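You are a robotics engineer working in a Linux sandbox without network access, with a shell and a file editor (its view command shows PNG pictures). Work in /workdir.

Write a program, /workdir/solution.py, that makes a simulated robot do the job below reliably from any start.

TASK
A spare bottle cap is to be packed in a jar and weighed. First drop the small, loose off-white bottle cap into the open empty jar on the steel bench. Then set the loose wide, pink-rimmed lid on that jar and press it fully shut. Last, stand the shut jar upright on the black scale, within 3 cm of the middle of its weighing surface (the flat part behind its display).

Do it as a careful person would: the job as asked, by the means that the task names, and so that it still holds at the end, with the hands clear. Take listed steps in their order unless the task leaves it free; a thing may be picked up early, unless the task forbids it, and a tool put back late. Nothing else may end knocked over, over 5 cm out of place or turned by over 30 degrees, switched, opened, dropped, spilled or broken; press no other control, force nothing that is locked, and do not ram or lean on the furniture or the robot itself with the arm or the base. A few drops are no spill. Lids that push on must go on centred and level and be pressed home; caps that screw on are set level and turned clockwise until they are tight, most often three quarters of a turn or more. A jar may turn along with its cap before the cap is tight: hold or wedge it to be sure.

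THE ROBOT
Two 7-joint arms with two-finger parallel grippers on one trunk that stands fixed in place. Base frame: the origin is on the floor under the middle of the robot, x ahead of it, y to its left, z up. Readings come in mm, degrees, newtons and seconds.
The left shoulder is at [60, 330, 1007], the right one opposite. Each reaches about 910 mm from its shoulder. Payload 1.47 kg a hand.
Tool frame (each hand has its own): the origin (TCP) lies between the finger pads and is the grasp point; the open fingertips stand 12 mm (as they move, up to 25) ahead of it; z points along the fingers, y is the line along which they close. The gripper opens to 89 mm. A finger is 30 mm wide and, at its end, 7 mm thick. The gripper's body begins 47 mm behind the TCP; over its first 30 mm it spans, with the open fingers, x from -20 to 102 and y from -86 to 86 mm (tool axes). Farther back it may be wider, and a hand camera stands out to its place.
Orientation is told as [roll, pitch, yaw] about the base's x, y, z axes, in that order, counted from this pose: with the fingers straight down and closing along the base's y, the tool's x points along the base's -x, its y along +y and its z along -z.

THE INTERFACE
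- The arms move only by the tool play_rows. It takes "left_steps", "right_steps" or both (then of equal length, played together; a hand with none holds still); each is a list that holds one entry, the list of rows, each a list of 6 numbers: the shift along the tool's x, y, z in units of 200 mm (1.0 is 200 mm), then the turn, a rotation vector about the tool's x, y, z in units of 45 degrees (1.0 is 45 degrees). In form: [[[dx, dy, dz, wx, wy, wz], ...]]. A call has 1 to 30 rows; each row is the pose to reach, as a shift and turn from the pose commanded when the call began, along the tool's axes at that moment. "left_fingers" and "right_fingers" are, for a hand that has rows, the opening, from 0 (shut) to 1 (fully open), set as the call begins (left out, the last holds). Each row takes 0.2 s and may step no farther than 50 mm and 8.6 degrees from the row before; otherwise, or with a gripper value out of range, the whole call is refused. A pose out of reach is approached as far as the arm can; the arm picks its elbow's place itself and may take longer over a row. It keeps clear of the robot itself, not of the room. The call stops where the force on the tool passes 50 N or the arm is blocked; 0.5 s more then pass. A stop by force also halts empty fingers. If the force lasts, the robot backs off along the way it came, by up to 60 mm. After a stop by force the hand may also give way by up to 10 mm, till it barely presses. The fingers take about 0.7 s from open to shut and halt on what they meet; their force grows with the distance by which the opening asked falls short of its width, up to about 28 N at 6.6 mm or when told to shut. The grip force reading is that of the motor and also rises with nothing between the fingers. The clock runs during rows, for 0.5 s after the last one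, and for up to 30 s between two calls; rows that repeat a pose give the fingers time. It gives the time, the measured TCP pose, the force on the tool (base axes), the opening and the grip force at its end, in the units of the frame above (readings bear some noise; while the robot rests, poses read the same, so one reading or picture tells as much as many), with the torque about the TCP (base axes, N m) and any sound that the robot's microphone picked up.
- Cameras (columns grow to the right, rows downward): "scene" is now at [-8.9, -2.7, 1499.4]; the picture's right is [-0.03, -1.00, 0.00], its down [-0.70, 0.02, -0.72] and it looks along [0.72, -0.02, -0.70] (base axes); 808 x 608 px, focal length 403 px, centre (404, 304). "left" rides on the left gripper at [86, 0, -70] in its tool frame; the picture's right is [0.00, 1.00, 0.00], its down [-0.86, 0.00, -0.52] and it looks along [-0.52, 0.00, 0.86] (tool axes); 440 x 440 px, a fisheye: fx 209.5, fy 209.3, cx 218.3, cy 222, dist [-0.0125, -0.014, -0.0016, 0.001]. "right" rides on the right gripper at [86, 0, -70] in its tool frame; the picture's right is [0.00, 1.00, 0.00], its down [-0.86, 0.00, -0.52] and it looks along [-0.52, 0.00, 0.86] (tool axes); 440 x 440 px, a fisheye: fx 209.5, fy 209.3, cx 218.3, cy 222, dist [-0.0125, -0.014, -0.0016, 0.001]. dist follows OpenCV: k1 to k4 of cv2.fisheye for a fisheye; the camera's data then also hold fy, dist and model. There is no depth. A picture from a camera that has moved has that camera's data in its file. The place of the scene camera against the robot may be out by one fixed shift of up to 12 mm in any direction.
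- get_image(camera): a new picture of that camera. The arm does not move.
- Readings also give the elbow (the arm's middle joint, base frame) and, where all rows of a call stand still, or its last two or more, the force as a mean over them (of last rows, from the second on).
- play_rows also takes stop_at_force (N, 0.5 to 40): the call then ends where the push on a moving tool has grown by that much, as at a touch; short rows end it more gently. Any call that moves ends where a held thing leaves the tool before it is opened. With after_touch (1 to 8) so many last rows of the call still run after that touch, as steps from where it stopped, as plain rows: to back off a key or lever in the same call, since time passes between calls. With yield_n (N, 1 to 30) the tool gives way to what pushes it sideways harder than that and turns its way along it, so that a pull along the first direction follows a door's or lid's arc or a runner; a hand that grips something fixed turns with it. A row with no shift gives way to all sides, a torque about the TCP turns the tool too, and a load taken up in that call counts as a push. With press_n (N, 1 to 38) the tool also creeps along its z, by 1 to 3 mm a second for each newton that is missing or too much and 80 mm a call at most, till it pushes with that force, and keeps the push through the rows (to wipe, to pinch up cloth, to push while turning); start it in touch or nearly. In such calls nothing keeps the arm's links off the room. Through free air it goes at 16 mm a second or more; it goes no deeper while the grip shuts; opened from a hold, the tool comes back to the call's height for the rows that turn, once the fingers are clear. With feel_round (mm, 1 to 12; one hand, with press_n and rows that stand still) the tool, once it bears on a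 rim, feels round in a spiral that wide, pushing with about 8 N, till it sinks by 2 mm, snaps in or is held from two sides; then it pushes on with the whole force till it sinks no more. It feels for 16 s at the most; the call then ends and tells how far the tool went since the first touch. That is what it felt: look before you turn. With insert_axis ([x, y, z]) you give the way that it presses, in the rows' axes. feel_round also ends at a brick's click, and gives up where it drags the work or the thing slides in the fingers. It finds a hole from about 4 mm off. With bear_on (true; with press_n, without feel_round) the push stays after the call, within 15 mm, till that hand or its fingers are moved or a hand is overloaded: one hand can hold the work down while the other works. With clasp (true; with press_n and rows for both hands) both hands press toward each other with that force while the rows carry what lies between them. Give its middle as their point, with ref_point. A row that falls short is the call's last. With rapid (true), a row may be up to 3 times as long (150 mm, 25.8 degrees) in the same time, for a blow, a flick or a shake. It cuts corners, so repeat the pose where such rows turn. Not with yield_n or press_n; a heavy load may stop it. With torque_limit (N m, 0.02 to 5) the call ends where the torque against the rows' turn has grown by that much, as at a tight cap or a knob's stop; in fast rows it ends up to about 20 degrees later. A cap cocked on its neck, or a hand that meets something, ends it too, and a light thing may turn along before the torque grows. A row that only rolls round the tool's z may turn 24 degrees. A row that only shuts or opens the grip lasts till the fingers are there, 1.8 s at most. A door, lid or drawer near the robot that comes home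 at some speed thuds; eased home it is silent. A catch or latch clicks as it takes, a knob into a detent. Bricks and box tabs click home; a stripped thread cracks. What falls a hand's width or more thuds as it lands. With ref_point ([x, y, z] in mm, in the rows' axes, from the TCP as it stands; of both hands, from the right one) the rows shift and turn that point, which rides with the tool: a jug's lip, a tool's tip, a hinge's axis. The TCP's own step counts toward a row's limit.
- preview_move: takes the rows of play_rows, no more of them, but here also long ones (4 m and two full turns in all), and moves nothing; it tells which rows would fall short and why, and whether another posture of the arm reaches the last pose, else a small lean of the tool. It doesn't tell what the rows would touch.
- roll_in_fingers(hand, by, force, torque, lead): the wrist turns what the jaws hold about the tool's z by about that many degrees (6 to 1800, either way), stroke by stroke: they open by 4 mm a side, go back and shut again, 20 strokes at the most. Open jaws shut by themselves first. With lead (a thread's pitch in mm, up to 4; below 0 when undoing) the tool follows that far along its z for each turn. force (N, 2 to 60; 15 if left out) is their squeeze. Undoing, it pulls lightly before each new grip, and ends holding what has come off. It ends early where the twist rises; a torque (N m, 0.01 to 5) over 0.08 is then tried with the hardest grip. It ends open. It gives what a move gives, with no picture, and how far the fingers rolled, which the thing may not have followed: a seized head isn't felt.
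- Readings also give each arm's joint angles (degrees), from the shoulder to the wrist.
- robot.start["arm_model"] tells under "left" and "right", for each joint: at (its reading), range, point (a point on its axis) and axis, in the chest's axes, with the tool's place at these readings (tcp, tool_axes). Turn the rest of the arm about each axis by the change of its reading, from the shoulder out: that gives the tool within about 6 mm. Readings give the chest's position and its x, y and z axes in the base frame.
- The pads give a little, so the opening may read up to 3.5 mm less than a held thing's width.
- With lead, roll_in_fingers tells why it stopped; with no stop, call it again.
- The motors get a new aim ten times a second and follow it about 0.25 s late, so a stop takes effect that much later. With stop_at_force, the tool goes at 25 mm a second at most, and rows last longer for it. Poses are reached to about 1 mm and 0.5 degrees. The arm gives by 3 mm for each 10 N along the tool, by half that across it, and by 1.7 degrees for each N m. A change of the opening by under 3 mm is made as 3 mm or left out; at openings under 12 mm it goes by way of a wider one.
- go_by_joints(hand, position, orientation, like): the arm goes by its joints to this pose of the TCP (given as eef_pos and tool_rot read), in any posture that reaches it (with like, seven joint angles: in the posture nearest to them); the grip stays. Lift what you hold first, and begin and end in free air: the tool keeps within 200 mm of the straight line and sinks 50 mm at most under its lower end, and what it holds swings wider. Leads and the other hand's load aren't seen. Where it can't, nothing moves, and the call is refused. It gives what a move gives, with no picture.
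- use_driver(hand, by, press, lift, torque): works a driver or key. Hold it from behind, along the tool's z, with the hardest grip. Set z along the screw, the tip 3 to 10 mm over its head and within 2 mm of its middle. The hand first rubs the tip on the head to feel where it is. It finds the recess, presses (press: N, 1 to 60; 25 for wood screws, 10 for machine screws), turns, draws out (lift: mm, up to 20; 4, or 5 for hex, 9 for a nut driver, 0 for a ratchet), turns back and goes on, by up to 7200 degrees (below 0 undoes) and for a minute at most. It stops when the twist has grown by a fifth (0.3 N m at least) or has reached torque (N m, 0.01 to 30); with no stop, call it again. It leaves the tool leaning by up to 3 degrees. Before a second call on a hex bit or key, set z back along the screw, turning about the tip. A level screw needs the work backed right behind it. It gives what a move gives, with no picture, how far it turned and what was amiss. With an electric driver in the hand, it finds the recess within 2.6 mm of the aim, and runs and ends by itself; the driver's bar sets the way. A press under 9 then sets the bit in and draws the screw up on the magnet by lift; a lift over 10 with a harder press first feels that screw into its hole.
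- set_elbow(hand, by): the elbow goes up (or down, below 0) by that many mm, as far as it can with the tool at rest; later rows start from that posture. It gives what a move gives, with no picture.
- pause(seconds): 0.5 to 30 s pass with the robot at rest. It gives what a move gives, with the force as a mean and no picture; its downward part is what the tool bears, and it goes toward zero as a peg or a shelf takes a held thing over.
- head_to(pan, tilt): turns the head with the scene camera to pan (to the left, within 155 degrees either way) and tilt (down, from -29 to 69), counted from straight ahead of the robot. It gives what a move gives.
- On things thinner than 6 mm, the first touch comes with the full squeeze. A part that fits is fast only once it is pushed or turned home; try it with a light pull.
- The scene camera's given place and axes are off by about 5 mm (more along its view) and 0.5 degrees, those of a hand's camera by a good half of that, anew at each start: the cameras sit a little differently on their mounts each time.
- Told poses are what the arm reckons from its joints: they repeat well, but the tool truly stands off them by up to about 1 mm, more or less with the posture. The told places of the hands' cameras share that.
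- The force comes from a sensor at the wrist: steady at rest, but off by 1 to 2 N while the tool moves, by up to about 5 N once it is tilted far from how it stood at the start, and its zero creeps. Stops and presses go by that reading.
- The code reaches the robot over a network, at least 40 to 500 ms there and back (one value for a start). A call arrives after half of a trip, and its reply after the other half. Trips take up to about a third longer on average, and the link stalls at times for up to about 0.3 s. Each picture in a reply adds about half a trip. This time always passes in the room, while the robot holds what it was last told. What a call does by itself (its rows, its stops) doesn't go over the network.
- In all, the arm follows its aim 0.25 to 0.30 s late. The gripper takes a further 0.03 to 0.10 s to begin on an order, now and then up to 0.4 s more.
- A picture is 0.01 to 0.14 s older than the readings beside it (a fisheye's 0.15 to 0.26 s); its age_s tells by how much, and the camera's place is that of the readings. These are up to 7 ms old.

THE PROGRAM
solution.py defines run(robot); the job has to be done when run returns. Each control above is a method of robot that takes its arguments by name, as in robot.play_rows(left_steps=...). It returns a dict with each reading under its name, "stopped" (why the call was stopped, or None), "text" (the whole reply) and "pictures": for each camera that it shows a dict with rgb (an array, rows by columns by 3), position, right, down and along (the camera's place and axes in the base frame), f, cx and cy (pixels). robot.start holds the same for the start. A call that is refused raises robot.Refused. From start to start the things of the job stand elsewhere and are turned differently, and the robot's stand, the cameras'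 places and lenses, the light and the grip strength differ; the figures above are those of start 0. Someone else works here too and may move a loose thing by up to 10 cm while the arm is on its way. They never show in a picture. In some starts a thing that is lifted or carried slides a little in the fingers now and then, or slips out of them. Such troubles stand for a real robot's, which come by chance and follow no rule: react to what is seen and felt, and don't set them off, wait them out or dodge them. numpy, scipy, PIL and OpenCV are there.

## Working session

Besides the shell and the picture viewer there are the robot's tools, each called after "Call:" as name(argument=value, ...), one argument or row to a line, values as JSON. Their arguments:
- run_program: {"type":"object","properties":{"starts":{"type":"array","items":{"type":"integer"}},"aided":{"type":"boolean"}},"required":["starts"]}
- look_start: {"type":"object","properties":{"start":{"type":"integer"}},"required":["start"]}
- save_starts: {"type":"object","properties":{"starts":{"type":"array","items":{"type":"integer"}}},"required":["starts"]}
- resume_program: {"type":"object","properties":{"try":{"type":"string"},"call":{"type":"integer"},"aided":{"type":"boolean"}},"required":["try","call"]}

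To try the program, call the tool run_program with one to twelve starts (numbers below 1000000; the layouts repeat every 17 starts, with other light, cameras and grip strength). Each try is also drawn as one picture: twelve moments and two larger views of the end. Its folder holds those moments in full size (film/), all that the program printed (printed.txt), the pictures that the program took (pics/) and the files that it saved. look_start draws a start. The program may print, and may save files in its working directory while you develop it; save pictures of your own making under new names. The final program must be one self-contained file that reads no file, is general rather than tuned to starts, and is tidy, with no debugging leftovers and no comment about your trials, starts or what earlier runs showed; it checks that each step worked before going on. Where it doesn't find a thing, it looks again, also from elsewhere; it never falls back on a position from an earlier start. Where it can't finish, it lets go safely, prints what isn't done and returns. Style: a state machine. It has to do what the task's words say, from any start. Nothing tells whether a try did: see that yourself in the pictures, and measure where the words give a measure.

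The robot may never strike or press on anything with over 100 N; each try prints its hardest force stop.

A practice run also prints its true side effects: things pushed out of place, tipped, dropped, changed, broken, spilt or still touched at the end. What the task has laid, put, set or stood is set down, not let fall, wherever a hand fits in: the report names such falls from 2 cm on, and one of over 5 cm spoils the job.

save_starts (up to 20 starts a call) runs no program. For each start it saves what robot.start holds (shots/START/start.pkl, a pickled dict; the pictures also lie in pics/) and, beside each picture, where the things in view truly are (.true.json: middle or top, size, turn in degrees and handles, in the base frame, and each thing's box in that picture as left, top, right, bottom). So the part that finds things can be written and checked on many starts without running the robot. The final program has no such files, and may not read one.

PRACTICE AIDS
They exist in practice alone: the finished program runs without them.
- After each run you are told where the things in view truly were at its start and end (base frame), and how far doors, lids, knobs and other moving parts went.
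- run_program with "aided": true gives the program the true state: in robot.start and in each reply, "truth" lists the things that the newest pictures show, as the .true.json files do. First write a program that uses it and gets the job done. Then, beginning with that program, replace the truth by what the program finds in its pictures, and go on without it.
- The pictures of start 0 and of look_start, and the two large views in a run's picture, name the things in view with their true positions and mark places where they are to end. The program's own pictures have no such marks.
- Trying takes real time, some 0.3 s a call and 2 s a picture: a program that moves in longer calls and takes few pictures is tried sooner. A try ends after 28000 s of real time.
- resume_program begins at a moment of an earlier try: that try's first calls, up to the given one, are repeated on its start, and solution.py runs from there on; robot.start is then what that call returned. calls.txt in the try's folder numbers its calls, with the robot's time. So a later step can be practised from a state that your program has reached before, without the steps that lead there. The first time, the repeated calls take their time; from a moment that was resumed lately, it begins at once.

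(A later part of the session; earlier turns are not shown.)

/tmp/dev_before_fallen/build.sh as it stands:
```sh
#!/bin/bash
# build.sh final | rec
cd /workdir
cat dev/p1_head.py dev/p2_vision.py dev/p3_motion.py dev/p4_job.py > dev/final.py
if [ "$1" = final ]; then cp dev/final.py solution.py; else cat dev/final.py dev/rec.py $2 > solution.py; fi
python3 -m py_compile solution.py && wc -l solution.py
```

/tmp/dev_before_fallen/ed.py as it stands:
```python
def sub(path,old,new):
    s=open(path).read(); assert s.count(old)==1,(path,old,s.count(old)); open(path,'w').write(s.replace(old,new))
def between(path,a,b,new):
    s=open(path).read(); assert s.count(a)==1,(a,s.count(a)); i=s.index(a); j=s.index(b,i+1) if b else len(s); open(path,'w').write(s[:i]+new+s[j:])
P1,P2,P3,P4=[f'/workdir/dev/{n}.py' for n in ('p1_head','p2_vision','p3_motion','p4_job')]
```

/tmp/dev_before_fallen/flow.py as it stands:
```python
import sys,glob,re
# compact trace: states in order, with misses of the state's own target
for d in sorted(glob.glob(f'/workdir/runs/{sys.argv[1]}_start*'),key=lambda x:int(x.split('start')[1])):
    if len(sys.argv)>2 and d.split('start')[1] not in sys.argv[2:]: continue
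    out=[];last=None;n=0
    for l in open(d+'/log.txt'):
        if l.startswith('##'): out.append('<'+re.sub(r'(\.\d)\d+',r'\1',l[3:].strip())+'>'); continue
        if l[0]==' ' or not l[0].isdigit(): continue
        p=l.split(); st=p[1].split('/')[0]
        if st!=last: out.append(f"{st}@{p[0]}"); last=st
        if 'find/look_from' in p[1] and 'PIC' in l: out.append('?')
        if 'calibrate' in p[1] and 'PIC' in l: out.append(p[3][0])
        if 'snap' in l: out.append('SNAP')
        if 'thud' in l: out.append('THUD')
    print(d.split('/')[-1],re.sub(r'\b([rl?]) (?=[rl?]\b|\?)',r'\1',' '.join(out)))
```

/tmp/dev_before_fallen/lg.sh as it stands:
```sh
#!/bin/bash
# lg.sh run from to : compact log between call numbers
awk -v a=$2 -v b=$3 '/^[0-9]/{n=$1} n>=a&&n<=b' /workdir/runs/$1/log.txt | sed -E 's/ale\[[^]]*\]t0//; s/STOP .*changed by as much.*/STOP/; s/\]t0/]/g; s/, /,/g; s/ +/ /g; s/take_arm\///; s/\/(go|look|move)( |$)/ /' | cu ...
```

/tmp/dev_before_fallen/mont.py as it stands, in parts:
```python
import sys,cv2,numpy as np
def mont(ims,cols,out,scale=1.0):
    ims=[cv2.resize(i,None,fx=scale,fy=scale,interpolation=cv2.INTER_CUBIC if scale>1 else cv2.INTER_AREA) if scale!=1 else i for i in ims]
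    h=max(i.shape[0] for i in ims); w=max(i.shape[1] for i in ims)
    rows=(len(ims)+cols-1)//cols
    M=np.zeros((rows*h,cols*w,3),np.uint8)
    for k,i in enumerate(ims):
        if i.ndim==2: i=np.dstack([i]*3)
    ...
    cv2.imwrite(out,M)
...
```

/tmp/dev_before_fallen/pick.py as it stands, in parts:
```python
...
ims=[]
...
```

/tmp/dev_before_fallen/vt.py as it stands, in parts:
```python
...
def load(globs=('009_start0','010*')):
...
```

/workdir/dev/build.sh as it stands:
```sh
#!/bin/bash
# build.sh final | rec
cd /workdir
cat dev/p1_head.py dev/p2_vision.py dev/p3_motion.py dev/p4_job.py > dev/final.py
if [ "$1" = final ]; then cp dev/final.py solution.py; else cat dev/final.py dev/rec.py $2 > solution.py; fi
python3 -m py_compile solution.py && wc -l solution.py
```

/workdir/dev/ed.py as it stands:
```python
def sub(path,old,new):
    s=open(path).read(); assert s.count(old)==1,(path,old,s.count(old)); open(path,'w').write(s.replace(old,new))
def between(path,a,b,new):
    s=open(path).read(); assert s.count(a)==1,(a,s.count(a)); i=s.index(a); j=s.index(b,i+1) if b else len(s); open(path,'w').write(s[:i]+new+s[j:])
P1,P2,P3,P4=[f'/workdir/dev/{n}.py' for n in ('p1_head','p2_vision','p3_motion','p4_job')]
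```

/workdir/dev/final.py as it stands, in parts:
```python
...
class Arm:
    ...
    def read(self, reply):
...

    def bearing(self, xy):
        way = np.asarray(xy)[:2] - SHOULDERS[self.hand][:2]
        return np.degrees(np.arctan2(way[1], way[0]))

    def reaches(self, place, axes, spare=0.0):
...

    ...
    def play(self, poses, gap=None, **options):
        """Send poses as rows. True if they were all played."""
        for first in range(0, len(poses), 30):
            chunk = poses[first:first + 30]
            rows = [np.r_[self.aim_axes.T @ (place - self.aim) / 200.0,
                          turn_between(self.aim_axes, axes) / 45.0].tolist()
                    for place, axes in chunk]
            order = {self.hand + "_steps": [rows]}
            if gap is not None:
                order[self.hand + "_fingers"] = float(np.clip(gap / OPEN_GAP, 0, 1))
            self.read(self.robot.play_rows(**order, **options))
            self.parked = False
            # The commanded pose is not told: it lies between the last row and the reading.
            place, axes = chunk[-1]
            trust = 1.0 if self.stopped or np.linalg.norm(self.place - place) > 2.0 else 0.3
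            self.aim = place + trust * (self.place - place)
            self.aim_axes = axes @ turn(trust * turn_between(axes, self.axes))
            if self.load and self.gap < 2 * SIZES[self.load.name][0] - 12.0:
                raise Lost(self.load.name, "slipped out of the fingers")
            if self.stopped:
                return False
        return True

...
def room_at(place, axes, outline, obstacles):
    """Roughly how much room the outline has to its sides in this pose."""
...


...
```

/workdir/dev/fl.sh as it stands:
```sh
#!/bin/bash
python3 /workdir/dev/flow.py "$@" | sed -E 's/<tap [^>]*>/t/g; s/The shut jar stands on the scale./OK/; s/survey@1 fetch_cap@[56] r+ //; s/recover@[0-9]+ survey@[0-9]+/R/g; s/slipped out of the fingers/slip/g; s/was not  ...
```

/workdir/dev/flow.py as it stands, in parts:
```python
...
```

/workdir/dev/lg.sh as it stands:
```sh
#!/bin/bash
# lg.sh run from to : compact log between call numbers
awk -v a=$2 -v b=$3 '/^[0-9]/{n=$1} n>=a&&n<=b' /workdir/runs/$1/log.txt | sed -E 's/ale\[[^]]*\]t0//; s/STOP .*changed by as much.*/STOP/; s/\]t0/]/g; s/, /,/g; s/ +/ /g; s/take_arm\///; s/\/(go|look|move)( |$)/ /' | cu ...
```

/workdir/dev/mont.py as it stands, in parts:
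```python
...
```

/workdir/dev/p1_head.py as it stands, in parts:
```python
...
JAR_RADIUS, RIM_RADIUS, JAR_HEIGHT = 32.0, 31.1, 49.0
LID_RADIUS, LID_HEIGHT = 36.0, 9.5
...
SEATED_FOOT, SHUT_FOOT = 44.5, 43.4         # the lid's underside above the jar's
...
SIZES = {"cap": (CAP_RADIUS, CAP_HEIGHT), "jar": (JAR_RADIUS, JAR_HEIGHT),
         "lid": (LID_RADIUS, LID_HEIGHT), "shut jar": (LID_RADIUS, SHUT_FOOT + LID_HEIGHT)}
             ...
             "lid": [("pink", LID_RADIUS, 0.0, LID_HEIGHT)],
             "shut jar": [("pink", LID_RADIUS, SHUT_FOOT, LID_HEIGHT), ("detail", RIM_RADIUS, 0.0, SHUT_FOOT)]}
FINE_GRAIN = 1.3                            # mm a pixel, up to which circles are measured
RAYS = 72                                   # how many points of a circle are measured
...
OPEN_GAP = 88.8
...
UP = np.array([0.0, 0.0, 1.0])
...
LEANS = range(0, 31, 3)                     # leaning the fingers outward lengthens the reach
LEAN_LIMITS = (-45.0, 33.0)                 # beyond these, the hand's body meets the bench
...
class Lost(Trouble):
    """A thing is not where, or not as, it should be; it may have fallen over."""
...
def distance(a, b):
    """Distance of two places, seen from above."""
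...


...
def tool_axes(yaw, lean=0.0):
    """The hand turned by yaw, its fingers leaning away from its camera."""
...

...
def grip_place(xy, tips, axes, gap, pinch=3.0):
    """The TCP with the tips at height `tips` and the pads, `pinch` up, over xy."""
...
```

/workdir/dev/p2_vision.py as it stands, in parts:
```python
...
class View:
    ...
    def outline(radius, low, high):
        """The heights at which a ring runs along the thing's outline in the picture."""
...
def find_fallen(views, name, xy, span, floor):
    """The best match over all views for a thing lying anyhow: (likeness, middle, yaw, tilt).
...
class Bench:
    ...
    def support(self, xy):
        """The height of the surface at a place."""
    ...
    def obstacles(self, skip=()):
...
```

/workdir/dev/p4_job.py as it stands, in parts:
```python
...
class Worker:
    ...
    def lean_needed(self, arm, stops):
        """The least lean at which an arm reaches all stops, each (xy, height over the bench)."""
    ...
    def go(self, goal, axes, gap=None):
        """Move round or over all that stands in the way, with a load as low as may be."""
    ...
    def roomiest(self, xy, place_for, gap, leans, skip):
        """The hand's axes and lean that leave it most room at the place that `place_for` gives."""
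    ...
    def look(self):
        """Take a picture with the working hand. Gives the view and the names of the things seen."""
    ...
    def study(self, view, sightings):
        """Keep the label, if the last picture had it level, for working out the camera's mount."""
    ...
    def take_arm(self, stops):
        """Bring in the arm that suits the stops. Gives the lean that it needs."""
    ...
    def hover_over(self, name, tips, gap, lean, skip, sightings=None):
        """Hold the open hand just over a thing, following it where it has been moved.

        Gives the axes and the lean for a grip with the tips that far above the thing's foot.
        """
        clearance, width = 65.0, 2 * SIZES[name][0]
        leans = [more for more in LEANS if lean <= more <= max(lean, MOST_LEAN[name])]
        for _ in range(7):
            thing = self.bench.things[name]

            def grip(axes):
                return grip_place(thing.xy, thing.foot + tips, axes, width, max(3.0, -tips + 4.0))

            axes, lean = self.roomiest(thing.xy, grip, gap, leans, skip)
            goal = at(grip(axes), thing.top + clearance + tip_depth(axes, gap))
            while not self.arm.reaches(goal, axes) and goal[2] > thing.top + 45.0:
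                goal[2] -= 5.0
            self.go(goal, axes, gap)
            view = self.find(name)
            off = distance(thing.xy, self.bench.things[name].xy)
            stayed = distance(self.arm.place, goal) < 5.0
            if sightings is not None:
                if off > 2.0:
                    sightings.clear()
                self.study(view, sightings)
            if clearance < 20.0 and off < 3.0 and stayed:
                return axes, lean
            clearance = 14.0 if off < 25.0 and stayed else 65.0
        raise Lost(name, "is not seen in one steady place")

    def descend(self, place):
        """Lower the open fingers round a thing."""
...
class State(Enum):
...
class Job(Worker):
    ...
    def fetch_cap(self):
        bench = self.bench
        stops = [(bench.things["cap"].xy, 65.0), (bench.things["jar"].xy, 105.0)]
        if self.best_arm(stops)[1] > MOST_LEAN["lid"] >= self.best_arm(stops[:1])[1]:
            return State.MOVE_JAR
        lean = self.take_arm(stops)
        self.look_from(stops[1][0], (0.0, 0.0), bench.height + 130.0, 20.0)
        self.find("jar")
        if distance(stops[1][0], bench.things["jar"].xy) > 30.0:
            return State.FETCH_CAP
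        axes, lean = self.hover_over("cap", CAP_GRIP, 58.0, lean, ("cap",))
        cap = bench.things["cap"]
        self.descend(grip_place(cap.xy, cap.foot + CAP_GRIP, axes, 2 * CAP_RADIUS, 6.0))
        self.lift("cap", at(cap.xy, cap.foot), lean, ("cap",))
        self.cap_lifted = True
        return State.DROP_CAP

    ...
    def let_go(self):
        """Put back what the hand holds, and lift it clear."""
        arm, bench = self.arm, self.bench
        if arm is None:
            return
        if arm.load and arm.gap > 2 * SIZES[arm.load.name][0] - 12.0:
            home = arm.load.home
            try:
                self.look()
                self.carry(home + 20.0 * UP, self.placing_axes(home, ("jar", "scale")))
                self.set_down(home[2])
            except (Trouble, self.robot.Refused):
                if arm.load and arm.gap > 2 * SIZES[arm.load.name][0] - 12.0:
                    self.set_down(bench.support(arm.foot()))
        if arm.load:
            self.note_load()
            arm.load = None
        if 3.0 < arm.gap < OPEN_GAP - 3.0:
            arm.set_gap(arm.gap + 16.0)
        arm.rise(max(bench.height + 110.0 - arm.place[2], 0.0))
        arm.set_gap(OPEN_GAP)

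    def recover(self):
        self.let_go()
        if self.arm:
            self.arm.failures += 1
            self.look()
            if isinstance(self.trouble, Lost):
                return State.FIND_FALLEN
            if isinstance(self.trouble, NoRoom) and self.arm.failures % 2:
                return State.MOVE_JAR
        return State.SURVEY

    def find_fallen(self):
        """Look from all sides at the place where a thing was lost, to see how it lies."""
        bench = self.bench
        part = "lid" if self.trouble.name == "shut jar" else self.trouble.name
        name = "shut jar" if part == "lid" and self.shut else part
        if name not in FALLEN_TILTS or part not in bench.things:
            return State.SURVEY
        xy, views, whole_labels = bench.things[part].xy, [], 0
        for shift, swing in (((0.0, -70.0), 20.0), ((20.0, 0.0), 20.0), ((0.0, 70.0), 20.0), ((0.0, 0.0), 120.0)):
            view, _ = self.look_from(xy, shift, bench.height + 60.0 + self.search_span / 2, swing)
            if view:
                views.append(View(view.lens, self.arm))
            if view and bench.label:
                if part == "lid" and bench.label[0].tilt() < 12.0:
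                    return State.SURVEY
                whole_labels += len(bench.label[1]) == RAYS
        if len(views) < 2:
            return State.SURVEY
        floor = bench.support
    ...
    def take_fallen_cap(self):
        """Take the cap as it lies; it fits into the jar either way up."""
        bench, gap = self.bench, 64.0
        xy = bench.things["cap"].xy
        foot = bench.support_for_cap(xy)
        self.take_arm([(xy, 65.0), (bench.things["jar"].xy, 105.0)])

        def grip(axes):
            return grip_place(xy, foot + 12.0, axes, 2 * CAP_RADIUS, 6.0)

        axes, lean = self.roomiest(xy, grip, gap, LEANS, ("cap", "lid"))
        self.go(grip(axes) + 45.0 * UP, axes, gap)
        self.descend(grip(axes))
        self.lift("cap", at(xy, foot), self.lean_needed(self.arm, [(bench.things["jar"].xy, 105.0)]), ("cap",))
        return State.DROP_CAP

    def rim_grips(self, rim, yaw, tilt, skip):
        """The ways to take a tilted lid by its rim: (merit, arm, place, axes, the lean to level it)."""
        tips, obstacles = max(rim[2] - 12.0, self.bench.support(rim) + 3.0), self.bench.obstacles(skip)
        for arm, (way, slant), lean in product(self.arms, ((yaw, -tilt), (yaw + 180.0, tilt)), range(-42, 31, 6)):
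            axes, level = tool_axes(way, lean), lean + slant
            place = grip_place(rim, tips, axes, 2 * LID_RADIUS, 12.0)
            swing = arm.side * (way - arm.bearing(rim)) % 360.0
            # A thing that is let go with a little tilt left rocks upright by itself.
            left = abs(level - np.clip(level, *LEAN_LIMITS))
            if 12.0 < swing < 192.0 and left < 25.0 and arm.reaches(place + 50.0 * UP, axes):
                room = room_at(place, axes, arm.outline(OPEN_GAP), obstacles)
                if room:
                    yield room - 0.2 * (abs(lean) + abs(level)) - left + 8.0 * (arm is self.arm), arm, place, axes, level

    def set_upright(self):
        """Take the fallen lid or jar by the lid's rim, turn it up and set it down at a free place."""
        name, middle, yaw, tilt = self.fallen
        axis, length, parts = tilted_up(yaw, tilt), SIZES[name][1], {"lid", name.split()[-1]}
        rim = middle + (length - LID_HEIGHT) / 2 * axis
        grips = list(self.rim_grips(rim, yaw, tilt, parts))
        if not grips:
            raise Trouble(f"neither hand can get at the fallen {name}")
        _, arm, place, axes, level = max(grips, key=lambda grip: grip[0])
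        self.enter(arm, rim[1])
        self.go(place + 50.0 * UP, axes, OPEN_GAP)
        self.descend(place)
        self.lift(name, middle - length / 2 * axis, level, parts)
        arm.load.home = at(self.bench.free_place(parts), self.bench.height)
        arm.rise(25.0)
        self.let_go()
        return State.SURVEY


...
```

Call:
run_program(
  starts=[126,122,125,127,128,129,120,121],
  aided=true,
)

```text
start 126: the program ran to its end; ended at 421 s after 253 calls; force stops 0; side effects: none; picture: runs/020_start126/film.png
truly, at the start (base frame, mm): aloe gel cap middle [663.0, -160.0, 889.0], turned 180.0 degrees; used cream jar middle [676.0, 37.0, 905.0], turned -80.0 degrees; kitchen scale pan top [759.0, 240.0, 898.0], turned -90.0 degrees
truly, at the end (base frame, mm): used cream jar middle [759.0, 242.0, 923.0], turned -67.0 degrees; kitchen scale pan top [759.0, 240.0, 898.0], turned -90.0 degrees; lid middle [731.0, -270.0, 1081.0], turned -85.0 degrees
truly, parts that move: aloe gel flip lid turns from 0 (shut) to 150 (open) degrees: -0 at the start, -0 to -0 on the way, -0 at the end; shampoo bottle flip lid turns from 0 (shut) to 150 (open) degrees: -0 at the start, -0 to -0 on the way, -0 at the end; right bench drawer slides from 0 (shut) to 360 (open) mm: 0 at the start, 0 to 0 on the way, 0 at the end; kitchen scale tare button slides from 0 (shut) to 2 (open) mm: -0 at the start, -0 to -0 on the way, -0 at the end; middle bench drawer slides from 0 (shut) to 360 (open) mm: 0 at the start, 0 to 0 on the way, 0 at the end; left bench drawer slides from 0 (shut) to 360 (open) mm: 0 at the start, 0 to 0 on the way, 0 at the end

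start 122: the program ran to its end; ended at 347 s after 226 calls; force stops 0; side effects: none; picture: runs/020_start122/film.png
truly, at the start (base frame, mm): aloe gel cap middle [620.0, -221.0, 889.0], turned 180.0 degrees; used cream jar middle [631.0, 42.0, 905.0], turned 175.0 degrees; kitchen scale pan top [716.0, 179.0, 898.0], turned -90.0 degrees; aloe gel flip lid middle [620.0, -221.0, 902.0], turned to -0.0 degrees (shut 0.0, open 150.0); kitchen scale tare button middle [612.0, 124.0, 899.0], slid to -0.0 (shut 0.0, open 2.0); lid middle [688.0, -331.0, 1081.0], turned -85.0 degrees; lid middle [630.0, -121.0, 885.0], turned 180.0 degrees; mouthwash bottle middle [688.0, -331.0, 986.0], turned -85.0 degrees; kitchen scale middle [698.0, 179.0, 889.0], turned -90.0 degrees
truly, at the end (base frame, mm): used cream jar middle [715.0, 179.0, 923.0], turned -162.0 degrees; kitchen scale pan top [716.0, 179.0, 898.0], turned -90.0 degrees; lid middle [688.0, -331.0, 1081.0], turned -85.0 degrees; mouthwash bottle middle [688.0, -331.0, 986.0], turned -85.0 degrees
truly, parts that move: aloe gel flip lid turns from 0 (shut) to 150 (open) degrees: -0 at the start, -0 to -0 on the way, 0 at the end; kitchen scale tare button slides from 0 (shut) to 2 (open) mm: -0 at the start, -0 to -0 on the way, -0 at the end; shampoo bottle flip lid turns from 0 (shut) to 150 (open) degrees: -0 at the start, -0 to -0 on the way, -0 at the end; right bench drawer slides from 0 (shut) to 360 (open) mm: 0 at the start, 0 to 0 on the way, 0 at the end; middle bench drawer slides from 0 (shut) to 360 (open) mm: 0 at the start, 0 to 0 on the way, 0 at the end

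start 125: the program ran to its end; ended at 406 s after 235 calls; force stops 0; side effects: none; picture: runs/020_start125/film.png
truly, at the start (base frame, mm): aloe gel cap middle [620.0, -243.0, 889.0], turned 180.0 degrees; used cream jar middle [591.0, -49.0, 905.0], turned 127.0 degrees; kitchen scale pan top [716.0, 157.0, 898.0], turned -90.0 degrees; aloe gel flip lid middle [620.0, -243.0, 902.0], turned to -0.0 degrees (shut 0.0, open 150.0); lid middle [688.0, -353.0, 1081.0], turned -85.0 degrees; kitchen scale tare button middle [612.0, 102.0, 899.0], slid to -0.0 (shut 0.0, open 2.0); lid middle [630.0, -143.0, 885.0], turned 180.0 degrees; mouthwash bottle middle [688.0, -353.0, 986.0], turned -85.0 degrees
truly, at the end (base frame, mm): used cream jar middle [718.0, 159.0, 923.0], turned 153.0 degrees; kitchen scale pan top [716.0, 157.0, 898.0], turned -90.0 degrees; lid middle [688.0, -353.0, 1081.0], turned -85.0 degrees; mouthwash bottle middle [688.0, -353.0, 986.0], turned -85.0 degrees
truly, parts that move: aloe gel flip lid turns from 0 (shut) to 150 (open) degrees: -0 at the start, -0 to 0.1 on the way, 0 at the end; kitchen scale tare button slides from 0 (shut) to 2 (open) mm: -0 at the start, -0 to -0 on the way, -0 at the end; shampoo bottle flip lid turns from 0 (shut) to 150 (open) degrees: -0 at the start, -0 to -0 on the way, -0 at the end; right bench drawer slides from 0 (shut) to 360 (open) mm: 0 at the start, 0 to 0 on the way, 0 at the end; middle bench drawer slides from 0 (shut) to 360 (open) mm: 0 at the start, 0 to 0 on the way, 0 at the end

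start 127: the program ran to its end; ended at 403 s after 228 calls; force stops 0; side effects: none; picture: runs/020_start127/film.png
truly, at the start (base frame, mm): aloe gel cap middle [570.0, -295.0, 889.0], turned 180.0 degrees; used cream jar middle [583.0, -52.0, 905.0], turned 33.0 degrees; kitchen scale pan top [666.0, 105.0, 898.0], turned -90.0 degrees; kitchen scale tare button middle [562.0, 50.0, 899.0], slid to -0.0 (shut 0.0, open 2.0); kitchen scale middle [648.0, 105.0, 889.0], turned -90.0 degrees; lid middle [638.0, -405.0, 1081.0], turned -85.0 degrees
truly, at the end (base frame, mm): used cream jar middle [666.0, 104.0, 923.0], turned 49.0 degrees; kitchen scale pan top [666.0, 105.0, 898.0], turned -90.0 degrees; lid middle [638.0, -405.0, 1081.0], turned -85.0 degrees; mouthwash bottle middle [638.0, -405.0, 986.0], turned -85.0 degrees; stacking box middle [678.0, 475.0, 970.0], turned -90.0 degrees
truly, parts that move: kitchen scale tare button slides from 0 (shut) to 2 (open) mm: -0 at the start, -0 to -0 on the way, -0 at the end; aloe gel flip lid turns from 0 (shut) to 150 (open) degrees: -0 at the start, -0 to -0 on the way, -0 at the end; shampoo bottle flip lid turns from 0 (shut) to 150 (open) degrees: -0 at the start, -0 to -0 on the way, -0 at the end; right bench drawer slides from 0 (shut) to 360 (open) mm: 0 at the start, 0 to 0 on the way, 0 at the end; middle bench drawer slides from 0 (shut) to 360 (open) mm: 0 at the start, 0 to 0 on the way, 0 at the end

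start 128: the program ran to its end; ended at 469 s after 291 calls; force stops 0; side effects: none; picture: runs/020_start128/film.png
truly, at the start (base frame, mm): aloe gel cap middle [570.0, -255.0, 889.0], turned 180.0 degrees; used cream jar middle [608.0, -28.0, 905.0], turned 84.0 degrees; kitchen scale pan top [666.0, 145.0, 898.0], turned -90.0 degrees; lid middle [638.0, -365.0, 1081.0], turned -85.0 degrees; aloe gel flip lid middle [570.0, -255.0, 902.0], turned to -0.0 degrees (shut 0.0, open 150.0); mouthwash bottle middle [638.0, -365.0, 986.0], turned -85.0 degrees; lid middle [580.0, -155.0, 885.0], turned 180.0 degrees; kitchen scale tare button middle [562.0, 90.0, 899.0], slid to -0.0 (shut 0.0, open 2.0); shampoo bottle flip lid middle [770.0, -275.0, 1080.0], turned to -0.0 degrees (shut 0.0, open 150.0); kitchen scale middle [648.0, 145.0, 889.0], turned -90.0 degrees; shampoo bottle middle [770.0, -275.0, 977.0], turned 180.0 degrees
truly, at the end (base frame, mm): used cream jar middle [668.0, 147.0, 923.0], turned 107.0 degrees; kitchen scale pan top [666.0, 145.0, 898.0], turned -90.0 degrees; lid middle [638.0, -365.0, 1081.0], turned -85.0 degrees; mouthwash bottle middle [638.0, -365.0, 986.0], turned -85.0 degrees; stacking box middle [678.0, 515.0, 970.0], turned -90.0 degrees
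truly, parts that move: aloe gel flip lid turns from 0 (shut) to 150 (open) degrees: -0 at the start, -0 to -0 on the way, -0 at the end; kitchen scale tare button slides from 0 (shut) to 2 (open) mm: -0 at the start, -0 to -0 on the way, -0 at the end; shampoo bottle flip lid turns from 0 (shut) to 150 (open) degrees: -0 at the start, -0 to -0 on the way, -0 at the end; right bench drawer slides from 0 (shut) to 360 (open) mm: 0 at the start, 0 to 0 on the way, 0 at the end; middle bench drawer slides from 0 (shut) to 360 (open) mm: 0 at the start, 0 to 0 on the way, 0 at the end

start 129: the program ran to its end; ended at 377 s after 222 calls; force stops 0; side effects: none; picture: runs/020_start129/film.png
truly, at the start (base frame, mm): aloe gel cap middle [570.0, -325.0, 889.0], turned 180.0 degrees; used cream jar middle [615.0, -69.0, 905.0], turned -26.0 degrees; kitchen scale pan top [666.0, 75.0, 898.0], turned -90.0 degrees; kitchen scale tare button middle [562.0, 20.0, 899.0], slid to -0.0 (shut 0.0, open 2.0); aloe gel flip lid middle [570.0, -325.0, 902.0], turned to -0.0 degrees (shut 0.0, open 150.0); lid middle [638.0, -435.0, 1081.0], turned -85.0 degrees; lid middle [580.0, -225.0, 885.0], turned 180.0 degrees; kitchen scale middle [648.0, 75.0, 889.0], turned -90.0 degrees; mouthwash bottle middle [638.0, -435.0, 986.0], turned -85.0 degrees
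truly, at the end (base frame, mm): used cream jar middle [669.0, 76.0, 923.0], turned -10.0 degrees; kitchen scale pan top [666.0, 75.0, 898.0], turned -90.0 degrees; lid middle [638.0, -435.0, 1081.0], turned -85.0 degrees; mouthwash bottle middle [638.0, -435.0, 986.0], turned -85.0 degrees; stacking box middle [678.0, 445.0, 970.0], turned -90.0 degrees
truly, parts that move: kitchen scale tare button slides from 0 (shut) to 2 (open) mm: -0 at the start, -0 to -0 on the way, -0 at the end; aloe gel flip lid turns from 0 (shut) to 150 (open) degrees: -0 at the start, -0 to -0 on the way, -0 at the end; shampoo bottle flip lid turns from 0 (shut) to 150 (open) degrees: -0 at the start, -0 to -0 on the way, -0 at the end; right bench drawer slides from 0 (shut) to 360 (open) mm: 0 at the start, 0 to 0 on the way, 0 at the end; middle bench drawer slides from 0 (shut) to 360 (open) mm: 0 at the start, 0 to 0 on the way, 0 at the end

start 120: the program ran to its end; ended at 393 s after 275 calls; force stops 0; side effects: none; picture: runs/020_start120/film.png
truly, at the start (base frame, mm): aloe gel cap middle [570.0, -260.0, 889.0], turned 180.0 degrees; used cream jar middle [585.0, -23.0, 905.0], turned -134.0 degrees; kitchen scale pan top [666.0, 140.0, 898.0], turned -90.0 degrees; kitchen scale tare button middle [562.0, 85.0, 899.0], slid to -0.0 (shut 0.0, open 2.0); lid middle [638.0, -370.0, 1081.0], turned -85.0 degrees; kitchen scale middle [648.0, 140.0, 889.0], turned -90.0 degrees; aloe gel flip lid middle [570.0, -260.0, 902.0], turned to -0.0 degrees (shut 0.0, open 150.0); lid middle [580.0, -160.0, 885.0], turned 180.0 degrees; mouthwash bottle middle [638.0, -370.0, 986.0], turned -85.0 degrees
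truly, at the end (base frame, mm): used cream jar middle [668.0, 140.0, 923.0], turned -115.0 degrees; kitchen scale pan top [666.0, 140.0, 898.0], turned -90.0 degrees; lid middle [638.0, -370.0, 1081.0], turned -85.0 degrees; mouthwash bottle middle [638.0, -370.0, 986.0], turned -85.0 degrees; stacking box middle [678.0, 510.0, 970.0], turned -90.0 degrees
truly, parts that move: kitchen scale tare button slides from 0 (shut) to 2 (open) mm: -0 at the start, -0 to -0 on the way, -0 at the end; aloe gel flip lid turns from 0 (shut) to 150 (open) degrees: -0 at the start, -0 to -0 on the way, -0 at the end; shampoo bottle flip lid turns from 0 (shut) to 150 (open) degrees: -0 at the start, -0 to -0 on the way, -0 at the end; right bench drawer slides from 0 (shut) to 360 (open) mm: 0 at the start, 0 to 0 on the way, 0 at the end; middle bench drawer slides from 0 (shut) to 360 (open) mm: 0 at the start, 0 to 0 on the way, 0 at the end

start 121: the program ran to its end; ended at 325 s after 228 calls; force stops 0; side effects: none; picture: runs/020_start121/film.png
truly, at the start (base frame, mm): aloe gel cap middle [570.0, -289.0, 889.0], turned 180.0 degrees; used cream jar middle [618.0, -31.0, 905.0], turned -109.0 degrees; kitchen scale pan top [666.0, 111.0, 898.0], turned -90.0 degrees; kitchen scale tare button middle [562.0, 56.0, 899.0], slid to -0.0 (shut 0.0, open 2.0); lid middle [638.0, -399.0, 1081.0], turned -85.0 degrees; aloe gel flip lid middle [570.0, -289.0, 902.0], turned to -0.0 degrees (shut 0.0, open 150.0); lid middle [580.0, -189.0, 885.0], turned 180.0 degrees; kitchen scale middle [648.0, 111.0, 889.0], turned -90.0 degrees; mouthwash bottle middle [638.0, -399.0, 986.0], turned -85.0 degrees
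truly, at the end (base frame, mm): used cream jar middle [668.0, 109.0, 923.0], turned -97.0 degrees; kitchen scale pan top [666.0, 111.0, 898.0], turned -90.0 degrees; lid middle [638.0, -399.0, 1081.0], turned -85.0 degrees; mouthwash bottle middle [638.0, -399.0, 986.0], turned -85.0 degrees; stacking box middle [678.0, 481.0, 970.0], turned -90.0 degrees
truly, parts that move: kitchen scale tare button slides from 0 (shut) to 2 (open) mm: -0 at the start, -0 to -0 on the way, -0 at the end; aloe gel flip lid turns from 0 (shut) to 150 (open) degrees: -0 at the start, -0 to -0 on the way, -0 at the end; shampoo bottle flip lid turns from 0 (shut) to 150 (open) degrees: -0 at the start, -0 to -0 on the way, -0 at the end; right bench drawer slides from 0 (shut) to 360 (open) mm: 0 at the start, 0 to 0 on the way, 0 at the end; middle bench drawer slides from 0 (shut) to 360 (open) mm: 0 at the start, 0 to 0 on the way, 0 at the end
```

```bash
cd /workdir; W=1100 dev/fl.sh 020 | sed -E 's/<INJECT [^>]*> //g; s/ (fetch_lid|fetch_jar|set_jar|seat_lid|survey)@[0-9]+/ \1/g'
```

```text
020_120 <cap slip> find_fallen@42 <fallen cap 4 0.4 [486.3 -3.5 896.1] -3 87.0> survey <cap was not felt in the jar> find_fallen@67 <fallen cap 4 0.6 [ 642.8 -170.3 894.1] 9 -6.0> take_fallen_cap@75 fetch_lid seat_lid <lid slip> find_fallen@117 <fallen lid 4 0.8 [592.9 -60.8 912.8] 102 56.0> set_upright@125 survey fetch_lid lllll <left hand has no room to work there> move_jar@160 survey fetch_lid <left hand has no room to work there> R fetch_lid seat_lid t SNAP fetch_jar set_jar <shut jar slip> find_fallen@242 survey fetch_jar set_jar survey <OK> <t 392.7 calls 275>
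020_121 <cap slip> find_fallen@35 <fallen cap 4 0.6 [ 658 -235.4 892.5] -9 0.0> take_fallen_cap@43 <cap slip> find_fallen@58 <fallen cap 4 0.7 [618.7 -86 894.1] 9 6.0> take_fallen_cap@66 fetch_lid seat_lid <lid slip> find_fallen@108 survey fetch_lid lllll <left hand has no room to work there> move_jar@128 survey fetch_lid seat_lid t SNAP fetch_jar set_jar <shut jar slip> find_fallen@195 survey fetch_jar set_jar survey <OK> <t 324.4 calls 228>
020_122 <cap slip> find_fallen@40 <fallen cap 3 0.6 [651.5 -24.7 895.5] 78 90.0> take_fallen_cap@46 fetch_lid seat_lid <lid slip> find_fallen@88 survey fetch_lid lllll <left hand has no room to work there> move_jar@108 ? ? survey fetch_lid seat_lid t SNAP fetch_jar set_jar <shut jar slip> find_fallen@193 survey fetch_jar set_jar survey <OK> <t 346.8 calls 226>
020_125 <cap slip> find_fallen@41 <fallen cap 4 0.6 [594.9 -93.1 896.1] 0 93.0> take_fallen_cap@49 fetch_lid seat_lid <lid slip> find_fallen@91 <fallen lid 4 0.7 [600.8 -82.1 915 ] 96 65.0> set_upright@99 survey fetch_lid lllll seat_lid t t t t SNAP fetch_jar set_jar <shut jar slip> find_fallen@202 survey fetch_jar set_jar survey <OK> <t 404.8 calls 235>
020_126 <cap slip> find_fallen@41 <fallen cap 3 0.7 [729.3 -23.2 896.1] 282 87.0> take_fallen_cap@47 fetch_lid seat_lid <lid slip> find_fallen@89 survey fetch_lid lllll <left hand has no room to work there> move_jar@109 survey fetch_lid seat_lid t t t SNAP fetch_jar set_jar <shut jar slip> find_fallen@199 <fallen shut jar 3 0.7 [703.1 126.7 918.1] 99 21.0> set_upright@205 survey fetch_jar set_jar survey <OK> <t 420.5 calls 253>
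020_127 <cap slip> find_fallen@42 <fallen cap 4 0.6 [ 593.3 -106.9 892.5] -9 0.0> take_fallen_cap@50 fetch_lid seat_lid <lid slip> find_fallen@92 <fallen lid 4 0.7 [582.6 -88.2 914.7] 90 65.0> set_upright@100 survey fetch_lid seat_lid t t SNAP fetch_jar lllllll set_jar <shut jar slip> find_fallen@195 survey fetch_jar set_jar survey <OK> <t 402.5 calls 228>
020_128 <cap slip> find_fallen@45 <fallen cap 3 0.7 [ 702.5 -113.2 893.3] 9 3.0> take_fallen_cap@51 ? ? ? <jar is not seen in one steady place> R ? fetch_lid seat_lid <lid slip> find_fallen@130 survey fetch_lid ? ? ? <lid is not seen in one steady place> find_fallen@165 survey move_jar@174 lllll survey fetch_lid seat_lid t SNAP fetch_jar set_jar <shut jar slip> find_fallen@258 survey fetch_jar set_jar survey <OK> <t 468.2 calls 291>
020_129 <cap slip> find_fallen@41 <fallen cap 4 0.6 [ 624.9 -125.8 892.5] -9 0.0> take_fallen_cap@49 fetch_lid seat_lid <lid slip> find_fallen@91 <fallen lid 4 0.7 [558.5 -86.1 914.9] 99 65.0> set_upright@99 survey fetch_lid seat_lid t SNAP fetch_jar lllllll set_jar <shut jar slip> find_fallen@189 survey fetch_jar set_jar survey <OK> <t 375.9 calls 222>
```

```bash
cd /workdir; grep -n "'?'" dev/flow.py | cut -c1-200; dev/lg.sh 020_start128 62 84 150 | cut -c1-160
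```

```text
11:        if 'find/look_from' in p[1] and 'PIC' in l: out.append('?')
62 drop_cap/set_gap/_play t105.8 r [693.8,-61.5,958.8] [-0.2,-9.1,5.1] F[0.2,-0.1,0.0] g46.5 
63 drop_cap/rise/move/_play t107.2 r [693.8,-61.0,983.7] [-0.2,-9.1,5.1] F[0.2,0.3,-0.2] g46.5 
64 check_cap/hover_over/go/_play t109.0 r [694.9,-60.8,1007.7] [0.2,-9.0,5.0] F[0.0,0.0,-0.1] g88.8 
65 check_cap/hover_over/find PIC right cap[702,-48,893] lid[580,-155,885] jar[699,-59,905] 
 saw jar[698.9 -59.7] lid[ 579.5 -156.1]h-0.6t0.1 missed ['cap'] l0.88 j0.69 c0.36
66 check_cap/hover_over/go/_play t111.4 r [696.1,-60.5,957.5] [0.2,-9.0,5.0] F[0.1,0.0,-0.1] g88.8 
67 check_cap/hover_over/find PIC right cap[702,-48,893] lid[580,-155,885] jar[699,-59,905] 
 saw missed ['cap','jar','lid'] l0.27 l0.08 j0.50 j0.50 c0.23 c0.43
68 check_cap/hover_over/find/look_from t114.4 r [639.0,-62.4,1030.0] [-0.1,-0.2,2.9] F[0.3,-0.1,0.0] g88.8 
69 check_cap/hover_over/find/look_from PIC right cap[702,-48,893] lid[580,-155,885] jar[699,-59,905] 
 saw jar[697.7 -60.2] lid[ 579.1 -156.1]h-0.8t0.2 missed ['cap'] l0.86 j0.49 j0.49 c0.38
70 check_cap/hover_over/go/_play t117.1 r [695.1,-60.7,1008.1] [0.0,-8.9,4.6] F[0.3,0.3,0.1] g88.8 
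71 check_cap/hover_over/find PIC right cap[702,-48,893] lid[580,-155,885] jar[699,-59,905] 
 saw jar[698.8 -59.4] lid[ 579.3 -155.8]h-0.5t0.3 missed ['cap'] l0.87 j0.71 c0.36
72 check_cap/hover_over/go/_play t119.3 r [696.7,-59.3,956.9] [-0.1,-8.8,5.1] F[0.2,0.1,-0.2] g88.8 
73 check_cap/hover_over/find PIC right cap[702,-48,893] lid[580,-155,885] jar[699,-59,905] 
 saw missed ['cap','jar','lid'] l0.33 l0.08 j0.51 j0.51 c0.18 c0.46
74 check_cap/hover_over/find/look_from t122.3 r [638.8,-62.6,1030.1] [0.1,-0.1,3.1] F[0.7,0.1,0.1] g88.8 
75 check_cap/hover_over/find/look_from PIC right cap[702,-48,893] lid[580,-155,885] jar[699,-59,905] 
 saw jar[698.3 -59.8] lid[ 579.2 -156.4]h-1.4t0.6 missed ['cap'] l0.85 j0.59 j0.59 c0.36
76 check_cap/hover_over/go/_play t125.0 r [695.3,-59.9,1007.6] [0.2,-9.0,4.8] F[0.1,0.1,0.0] g88.8 
77 check_cap/hover_over/find PIC right cap[702,-48,893] lid[580,-155,885] jar[699,-59,905] 
 saw jar[698.2 -59.5] lid[ 579.3 -155.9]h-1.1t0.4 missed ['cap'] l0.88 j0.69 c0.34
78 check_cap/hover_over/go/_play t127.3 r [695.5,-60.1,957.4] [0.2,-9.0,4.8] F[0.4,-0.1,0.3] g88.8 
79 check_cap/hover_over/find PIC right cap[702,-48,893] lid[580,-155,885] jar[699,-59,905] 
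 saw missed ['cap','jar','lid'] l0.55 l0.08 j0.49 j0.49 c0.19 c0.42
80 check_cap/hover_over/find/look_from t130.3 r [638.1,-62.7,1030.4] [-0.1,0.0,3.0] F[0.1,0.1,0.5] g88.8 
81 check_cap/hover_over/find/look_from PIC right cap[702,-48,893] lid[580,-155,885] jar[699,-59,905] 
 saw jar[698.5 -60. ] lid[ 579.4 -156.3]h-1.1t0.9 missed ['cap'] l0.86 j0.61 j0.61 c0.39
82 check_cap/hover_over/go/_play t133.1 r [695.8,-59.6,1008.1] [-0.1,-8.8,4.7] F[0.2,0.0,-0.3] g88.8 
83 check_cap/hover_over/find PIC right cap[702,-48,893] lid[580,-155,885] jar[699,-59,905] 
 saw jar[698.6 -59.5] lid[ 579.3 -155.6]h-0.3t0.3 missed ['cap'] l0.88 j0.68 c0.31
## CHECK_CAP: the jar is not seen in one steady place
84 recover/let_go/rise/move/_play t135.2 r [695.7,-59.5,1008.1] [-0.1,-8.8,4.7] F[0.2,-0.1,-0.3] g88.8 
```

```bash
cd /workdir; dev/lg.sh 020_start128 140 166 150 | grep -A1 PIC | grep -v '^--' | cut -c1-150 | head -24; python3 dev/pick.py 3 1.0 020_128:65,67,69,144,146,148
```

```text
141 survey/overviews PIC right cap[702,-48,893] lid[704,-126,885] jar[699,-59,905]
 saw jar[698.7 -58.8] missed [] j0.52 j0.52
143 fetch_lid/hover_over/find PIC right cap[702,-48,893] lid[704,-126,885] jar[699,-59,905] 
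 saw jar[699.3 -59.9] lid[ 703.3 -127.4]h-0.2t0.4 missed [] l0.47 l0.47 l0.10 j0.74
145 fetch_lid/hover_over/find PIC right cap[702,-48,893] lid[704,-126,885] jar[699,-59,905] 
 saw jar[699.3 -60.3] missed ['lid'] l0.29 l0.29 l0.10 j0.52 j0.52
147 fetch_lid/hover_over/find/look_from PIC right cap[702,-48,893] lid[704,-126,885] jar[699,-59,905] 
 saw jar[699. -59.3] lid[ 703.1 -127.1]h-0.2t0.2 missed [] l0.84 j0.51 j0.51
149 fetch_lid/hover_over/find PIC right cap[702,-48,893] lid[704,-126,885] jar[699,-59,905] 
 saw jar[699. -59.8] lid[ 702.8 -126.7]h0.5t0.6 missed [] l0.48 l0.48 l0.10 j0.78
151 fetch_lid/hover_over/find PIC right cap[702,-48,893] lid[704,-126,885] jar[699,-59,905] 
 saw jar[699.3 -60.3] missed ['lid'] l0.28 l0.28 l0.09 j0.52 j0.52
153 fetch_lid/hover_over/find/look_from PIC right cap[702,-48,893] lid[704,-126,885] jar[699,-59,905] 
 saw jar[698.2 -59.7] lid[ 701.9 -127.2]h0.9t0.6 missed [] l0.84 j0.51 j0.51
155 fetch_lid/hover_over/find PIC right cap[702,-48,893] lid[704,-126,885] jar[699,-59,905] 
 saw jar[699.3 -60. ] lid[ 703.1 -127. ]h0.4t0.5 missed [] l0.46 l0.46 l0.12 j0.76
157 fetch_lid/hover_over/find PIC right cap[702,-48,893] lid[704,-126,885] jar[699,-59,905] 
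 saw jar[699.8 -60.3] missed ['lid'] l0.28 l0.28 l0.09 j0.54 j0.54
159 fetch_lid/hover_over/find/look_from PIC right cap[702,-48,893] lid[704,-126,885] jar[699,-59,905] 
 saw jar[698.7 -59.8] lid[ 702.9 -127.3]h-0.5t0.4 missed [] l0.84 j0.57 j0.57
161 fetch_lid/hover_over/find PIC right cap[702,-48,893] lid[704,-126,885] jar[699,-59,905] 
 saw jar[699.3 -60.1] lid[ 703.2 -127.4]h-0.1t0.2 missed [] l0.46 l0.46 l0.11 j0.78
164 recover PIC right cap[702,-48,893] lid[704,-126,885] jar[699,-59,905] 
 saw jar[699.2 -60.1] lid[ 703. -126.9]h0.5t0.8 missed [] l0.49 l0.49 l0.13 j0.79
```

View /workdir/pics/show.png

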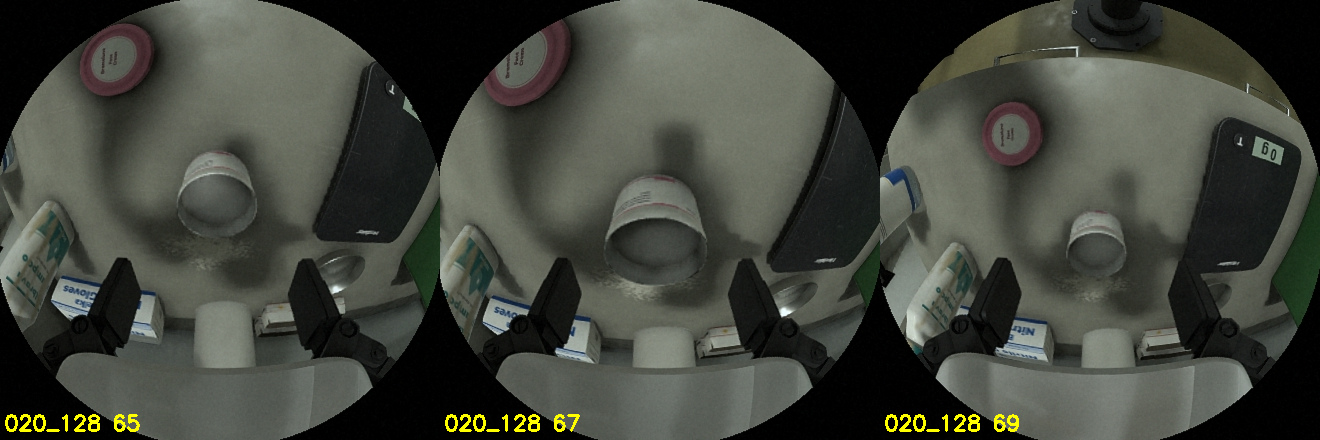

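```bash
cd /workdir/dev; cat > /tmp/e3.py <<'E'
exec(open('/workdir/dev/ed.py').read())
between(P4,'''            stayed = distance(self.arm.place, goal) < 5.0''','''        raise Lost(name, "is not seen in one''','''            if sightings is not None:
                if off > 2.0:
                    sightings.clear()
                self.study(view, sightings)
            if clearance < 20.0 and off < 3.0:
                if distance(self.arm.place, goal) > 5.0:    # it was seen only from another side
                    self.go(goal, axes, gap)
                return axes, lean
            clearance = 14.0 if off < 25.0 else 65.0
''')
sub(P3,'''            if self.load and self.gap < 2 * SIZES[self.load.name][0] - 12.0:
''','''            if self.slipped():
''')
sub(P3,'''    def bearing(self, xy):''','''    def slipped(self):
        """Whether the fingers have closed where the load should be."""
        return self.load is not None and self.gap < 2 * SIZES[self.load.name][0] - 12.0

    def bearing(self, xy):''')
sub(P4,'''        if arm.load and arm.gap > 2 * SIZES[arm.load.name][0] - 12.0:
            home''','''        if arm.load and not arm.slipped():
            home''')
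sub(P4,'''                if arm.load and arm.gap > 2 * SIZES[arm.load.name][0] - 12.0:
''','''                if arm.load and not arm.slipped():
''')
between(P4,'''    def recover(self):''','''    def find_fallen(self):''','''    def recover(self):
        """Empty the hand, and choose how to go on after the last trouble."""
        arm = self.arm
        if arm is None:
            return State.SURVEY
        arm.failures += not arm.slipped()
        self.let_go()
        self.look()
        if isinstance(self.trouble, Lost):
            return State.FIND_FALLEN
        # Where room is short, moving the jar and starting afresh are tried by turns.
        return State.MOVE_JAR if isinstance(self.trouble, NoRoom) and arm.failures % 2 else State.SURVEY

''')
sub(P1,'''             "shut jar": [("pink", LID_RADIUS, SHUT_FOOT, LID_HEIGHT), ("detail", RIM_RADIUS, 0.0, SHUT_FOOT)]}''',
'''             "shut jar": [("pink", LID_RADIUS, SHUT_FOOT, LID_HEIGHT),
                          ("detail", RIM_RADIUS, 0.0, SHUT_FOOT)]}''')
sub(P4,'''        for shift, swing in (((0.0, -70.0), 20.0), ((20.0, 0.0), 20.0), ((0.0, 70.0), 20.0), ((0.0, 0.0), 120.0)):
''','''        for shift, swing in (((0.0, -70.0), 20.0), ((20.0, 0.0), 20.0), ((0.0, 70.0), 20.0),
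                             ((0.0, 0.0), 120.0)):
''')
sub(P4,'''        self.take_arm([(xy, 65.0), (bench.things["jar"].xy, 105.0)])
''','''        lean = self.take_arm([(xy, 65.0), (bench.things["jar"].xy, 105.0)])
''')
sub(P4,'''        axes, lean = self.roomiest(xy, grip, gap, LEANS, ("cap", "lid"))''','''        axes, _ = self.roomiest(xy, grip, gap, LEANS, ("cap", "lid"))''')
sub(P4,'''self.lean_needed(self.arm, [(bench.things["jar"].xy, 105.0)]), ("cap",))''','''lean, ("cap",))''')
between(P4,'''        tips, obstacles = max(rim[2] - 12.0''','''    def set_upright(self):''','''        tips, obstacles = max(rim[2] - 12.0, self.bench.support(rim) + 3.0), self.bench.obstacles(skip)
        sides = ((yaw, -tilt), (yaw + 180.0, tilt))
        for arm, (way, slant), lean in product(self.arms, sides, range(-42, 31, 6)):
            axes, level = tool_axes(way, lean), lean + slant
            place = grip_place(rim, tips, axes, 2 * LID_RADIUS, 12.0)
            swing = arm.side * (way - arm.bearing(rim)) % 360.0
            # A thing that is let go with a little tilt left rocks upright by itself.
            tilt_left = abs(level - np.clip(level, *LEAN_LIMITS))
            if 12.0 < swing < 192.0 and tilt_left < 25.0 and arm.reaches(place + 50.0 * UP, axes):
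                room = room_at(place, axes, arm.outline(OPEN_GAP), obstacles)
                effort = 0.2 * (abs(lean) + abs(level)) + tilt_left + 8.0 * (arm is not self.arm)
                if room:
                    yield room - effort, arm, place, axes, level

''')
E
python3 /tmp/e3.py && ./build.sh rec; awk 'length>110{print FILENAME": "FNR": "length}' p[1-4]*.py; rm -rf /tmp/dev_good2; cp -r /workdir/dev /tmp/dev_good2
```

```text
1656 solution.py
```

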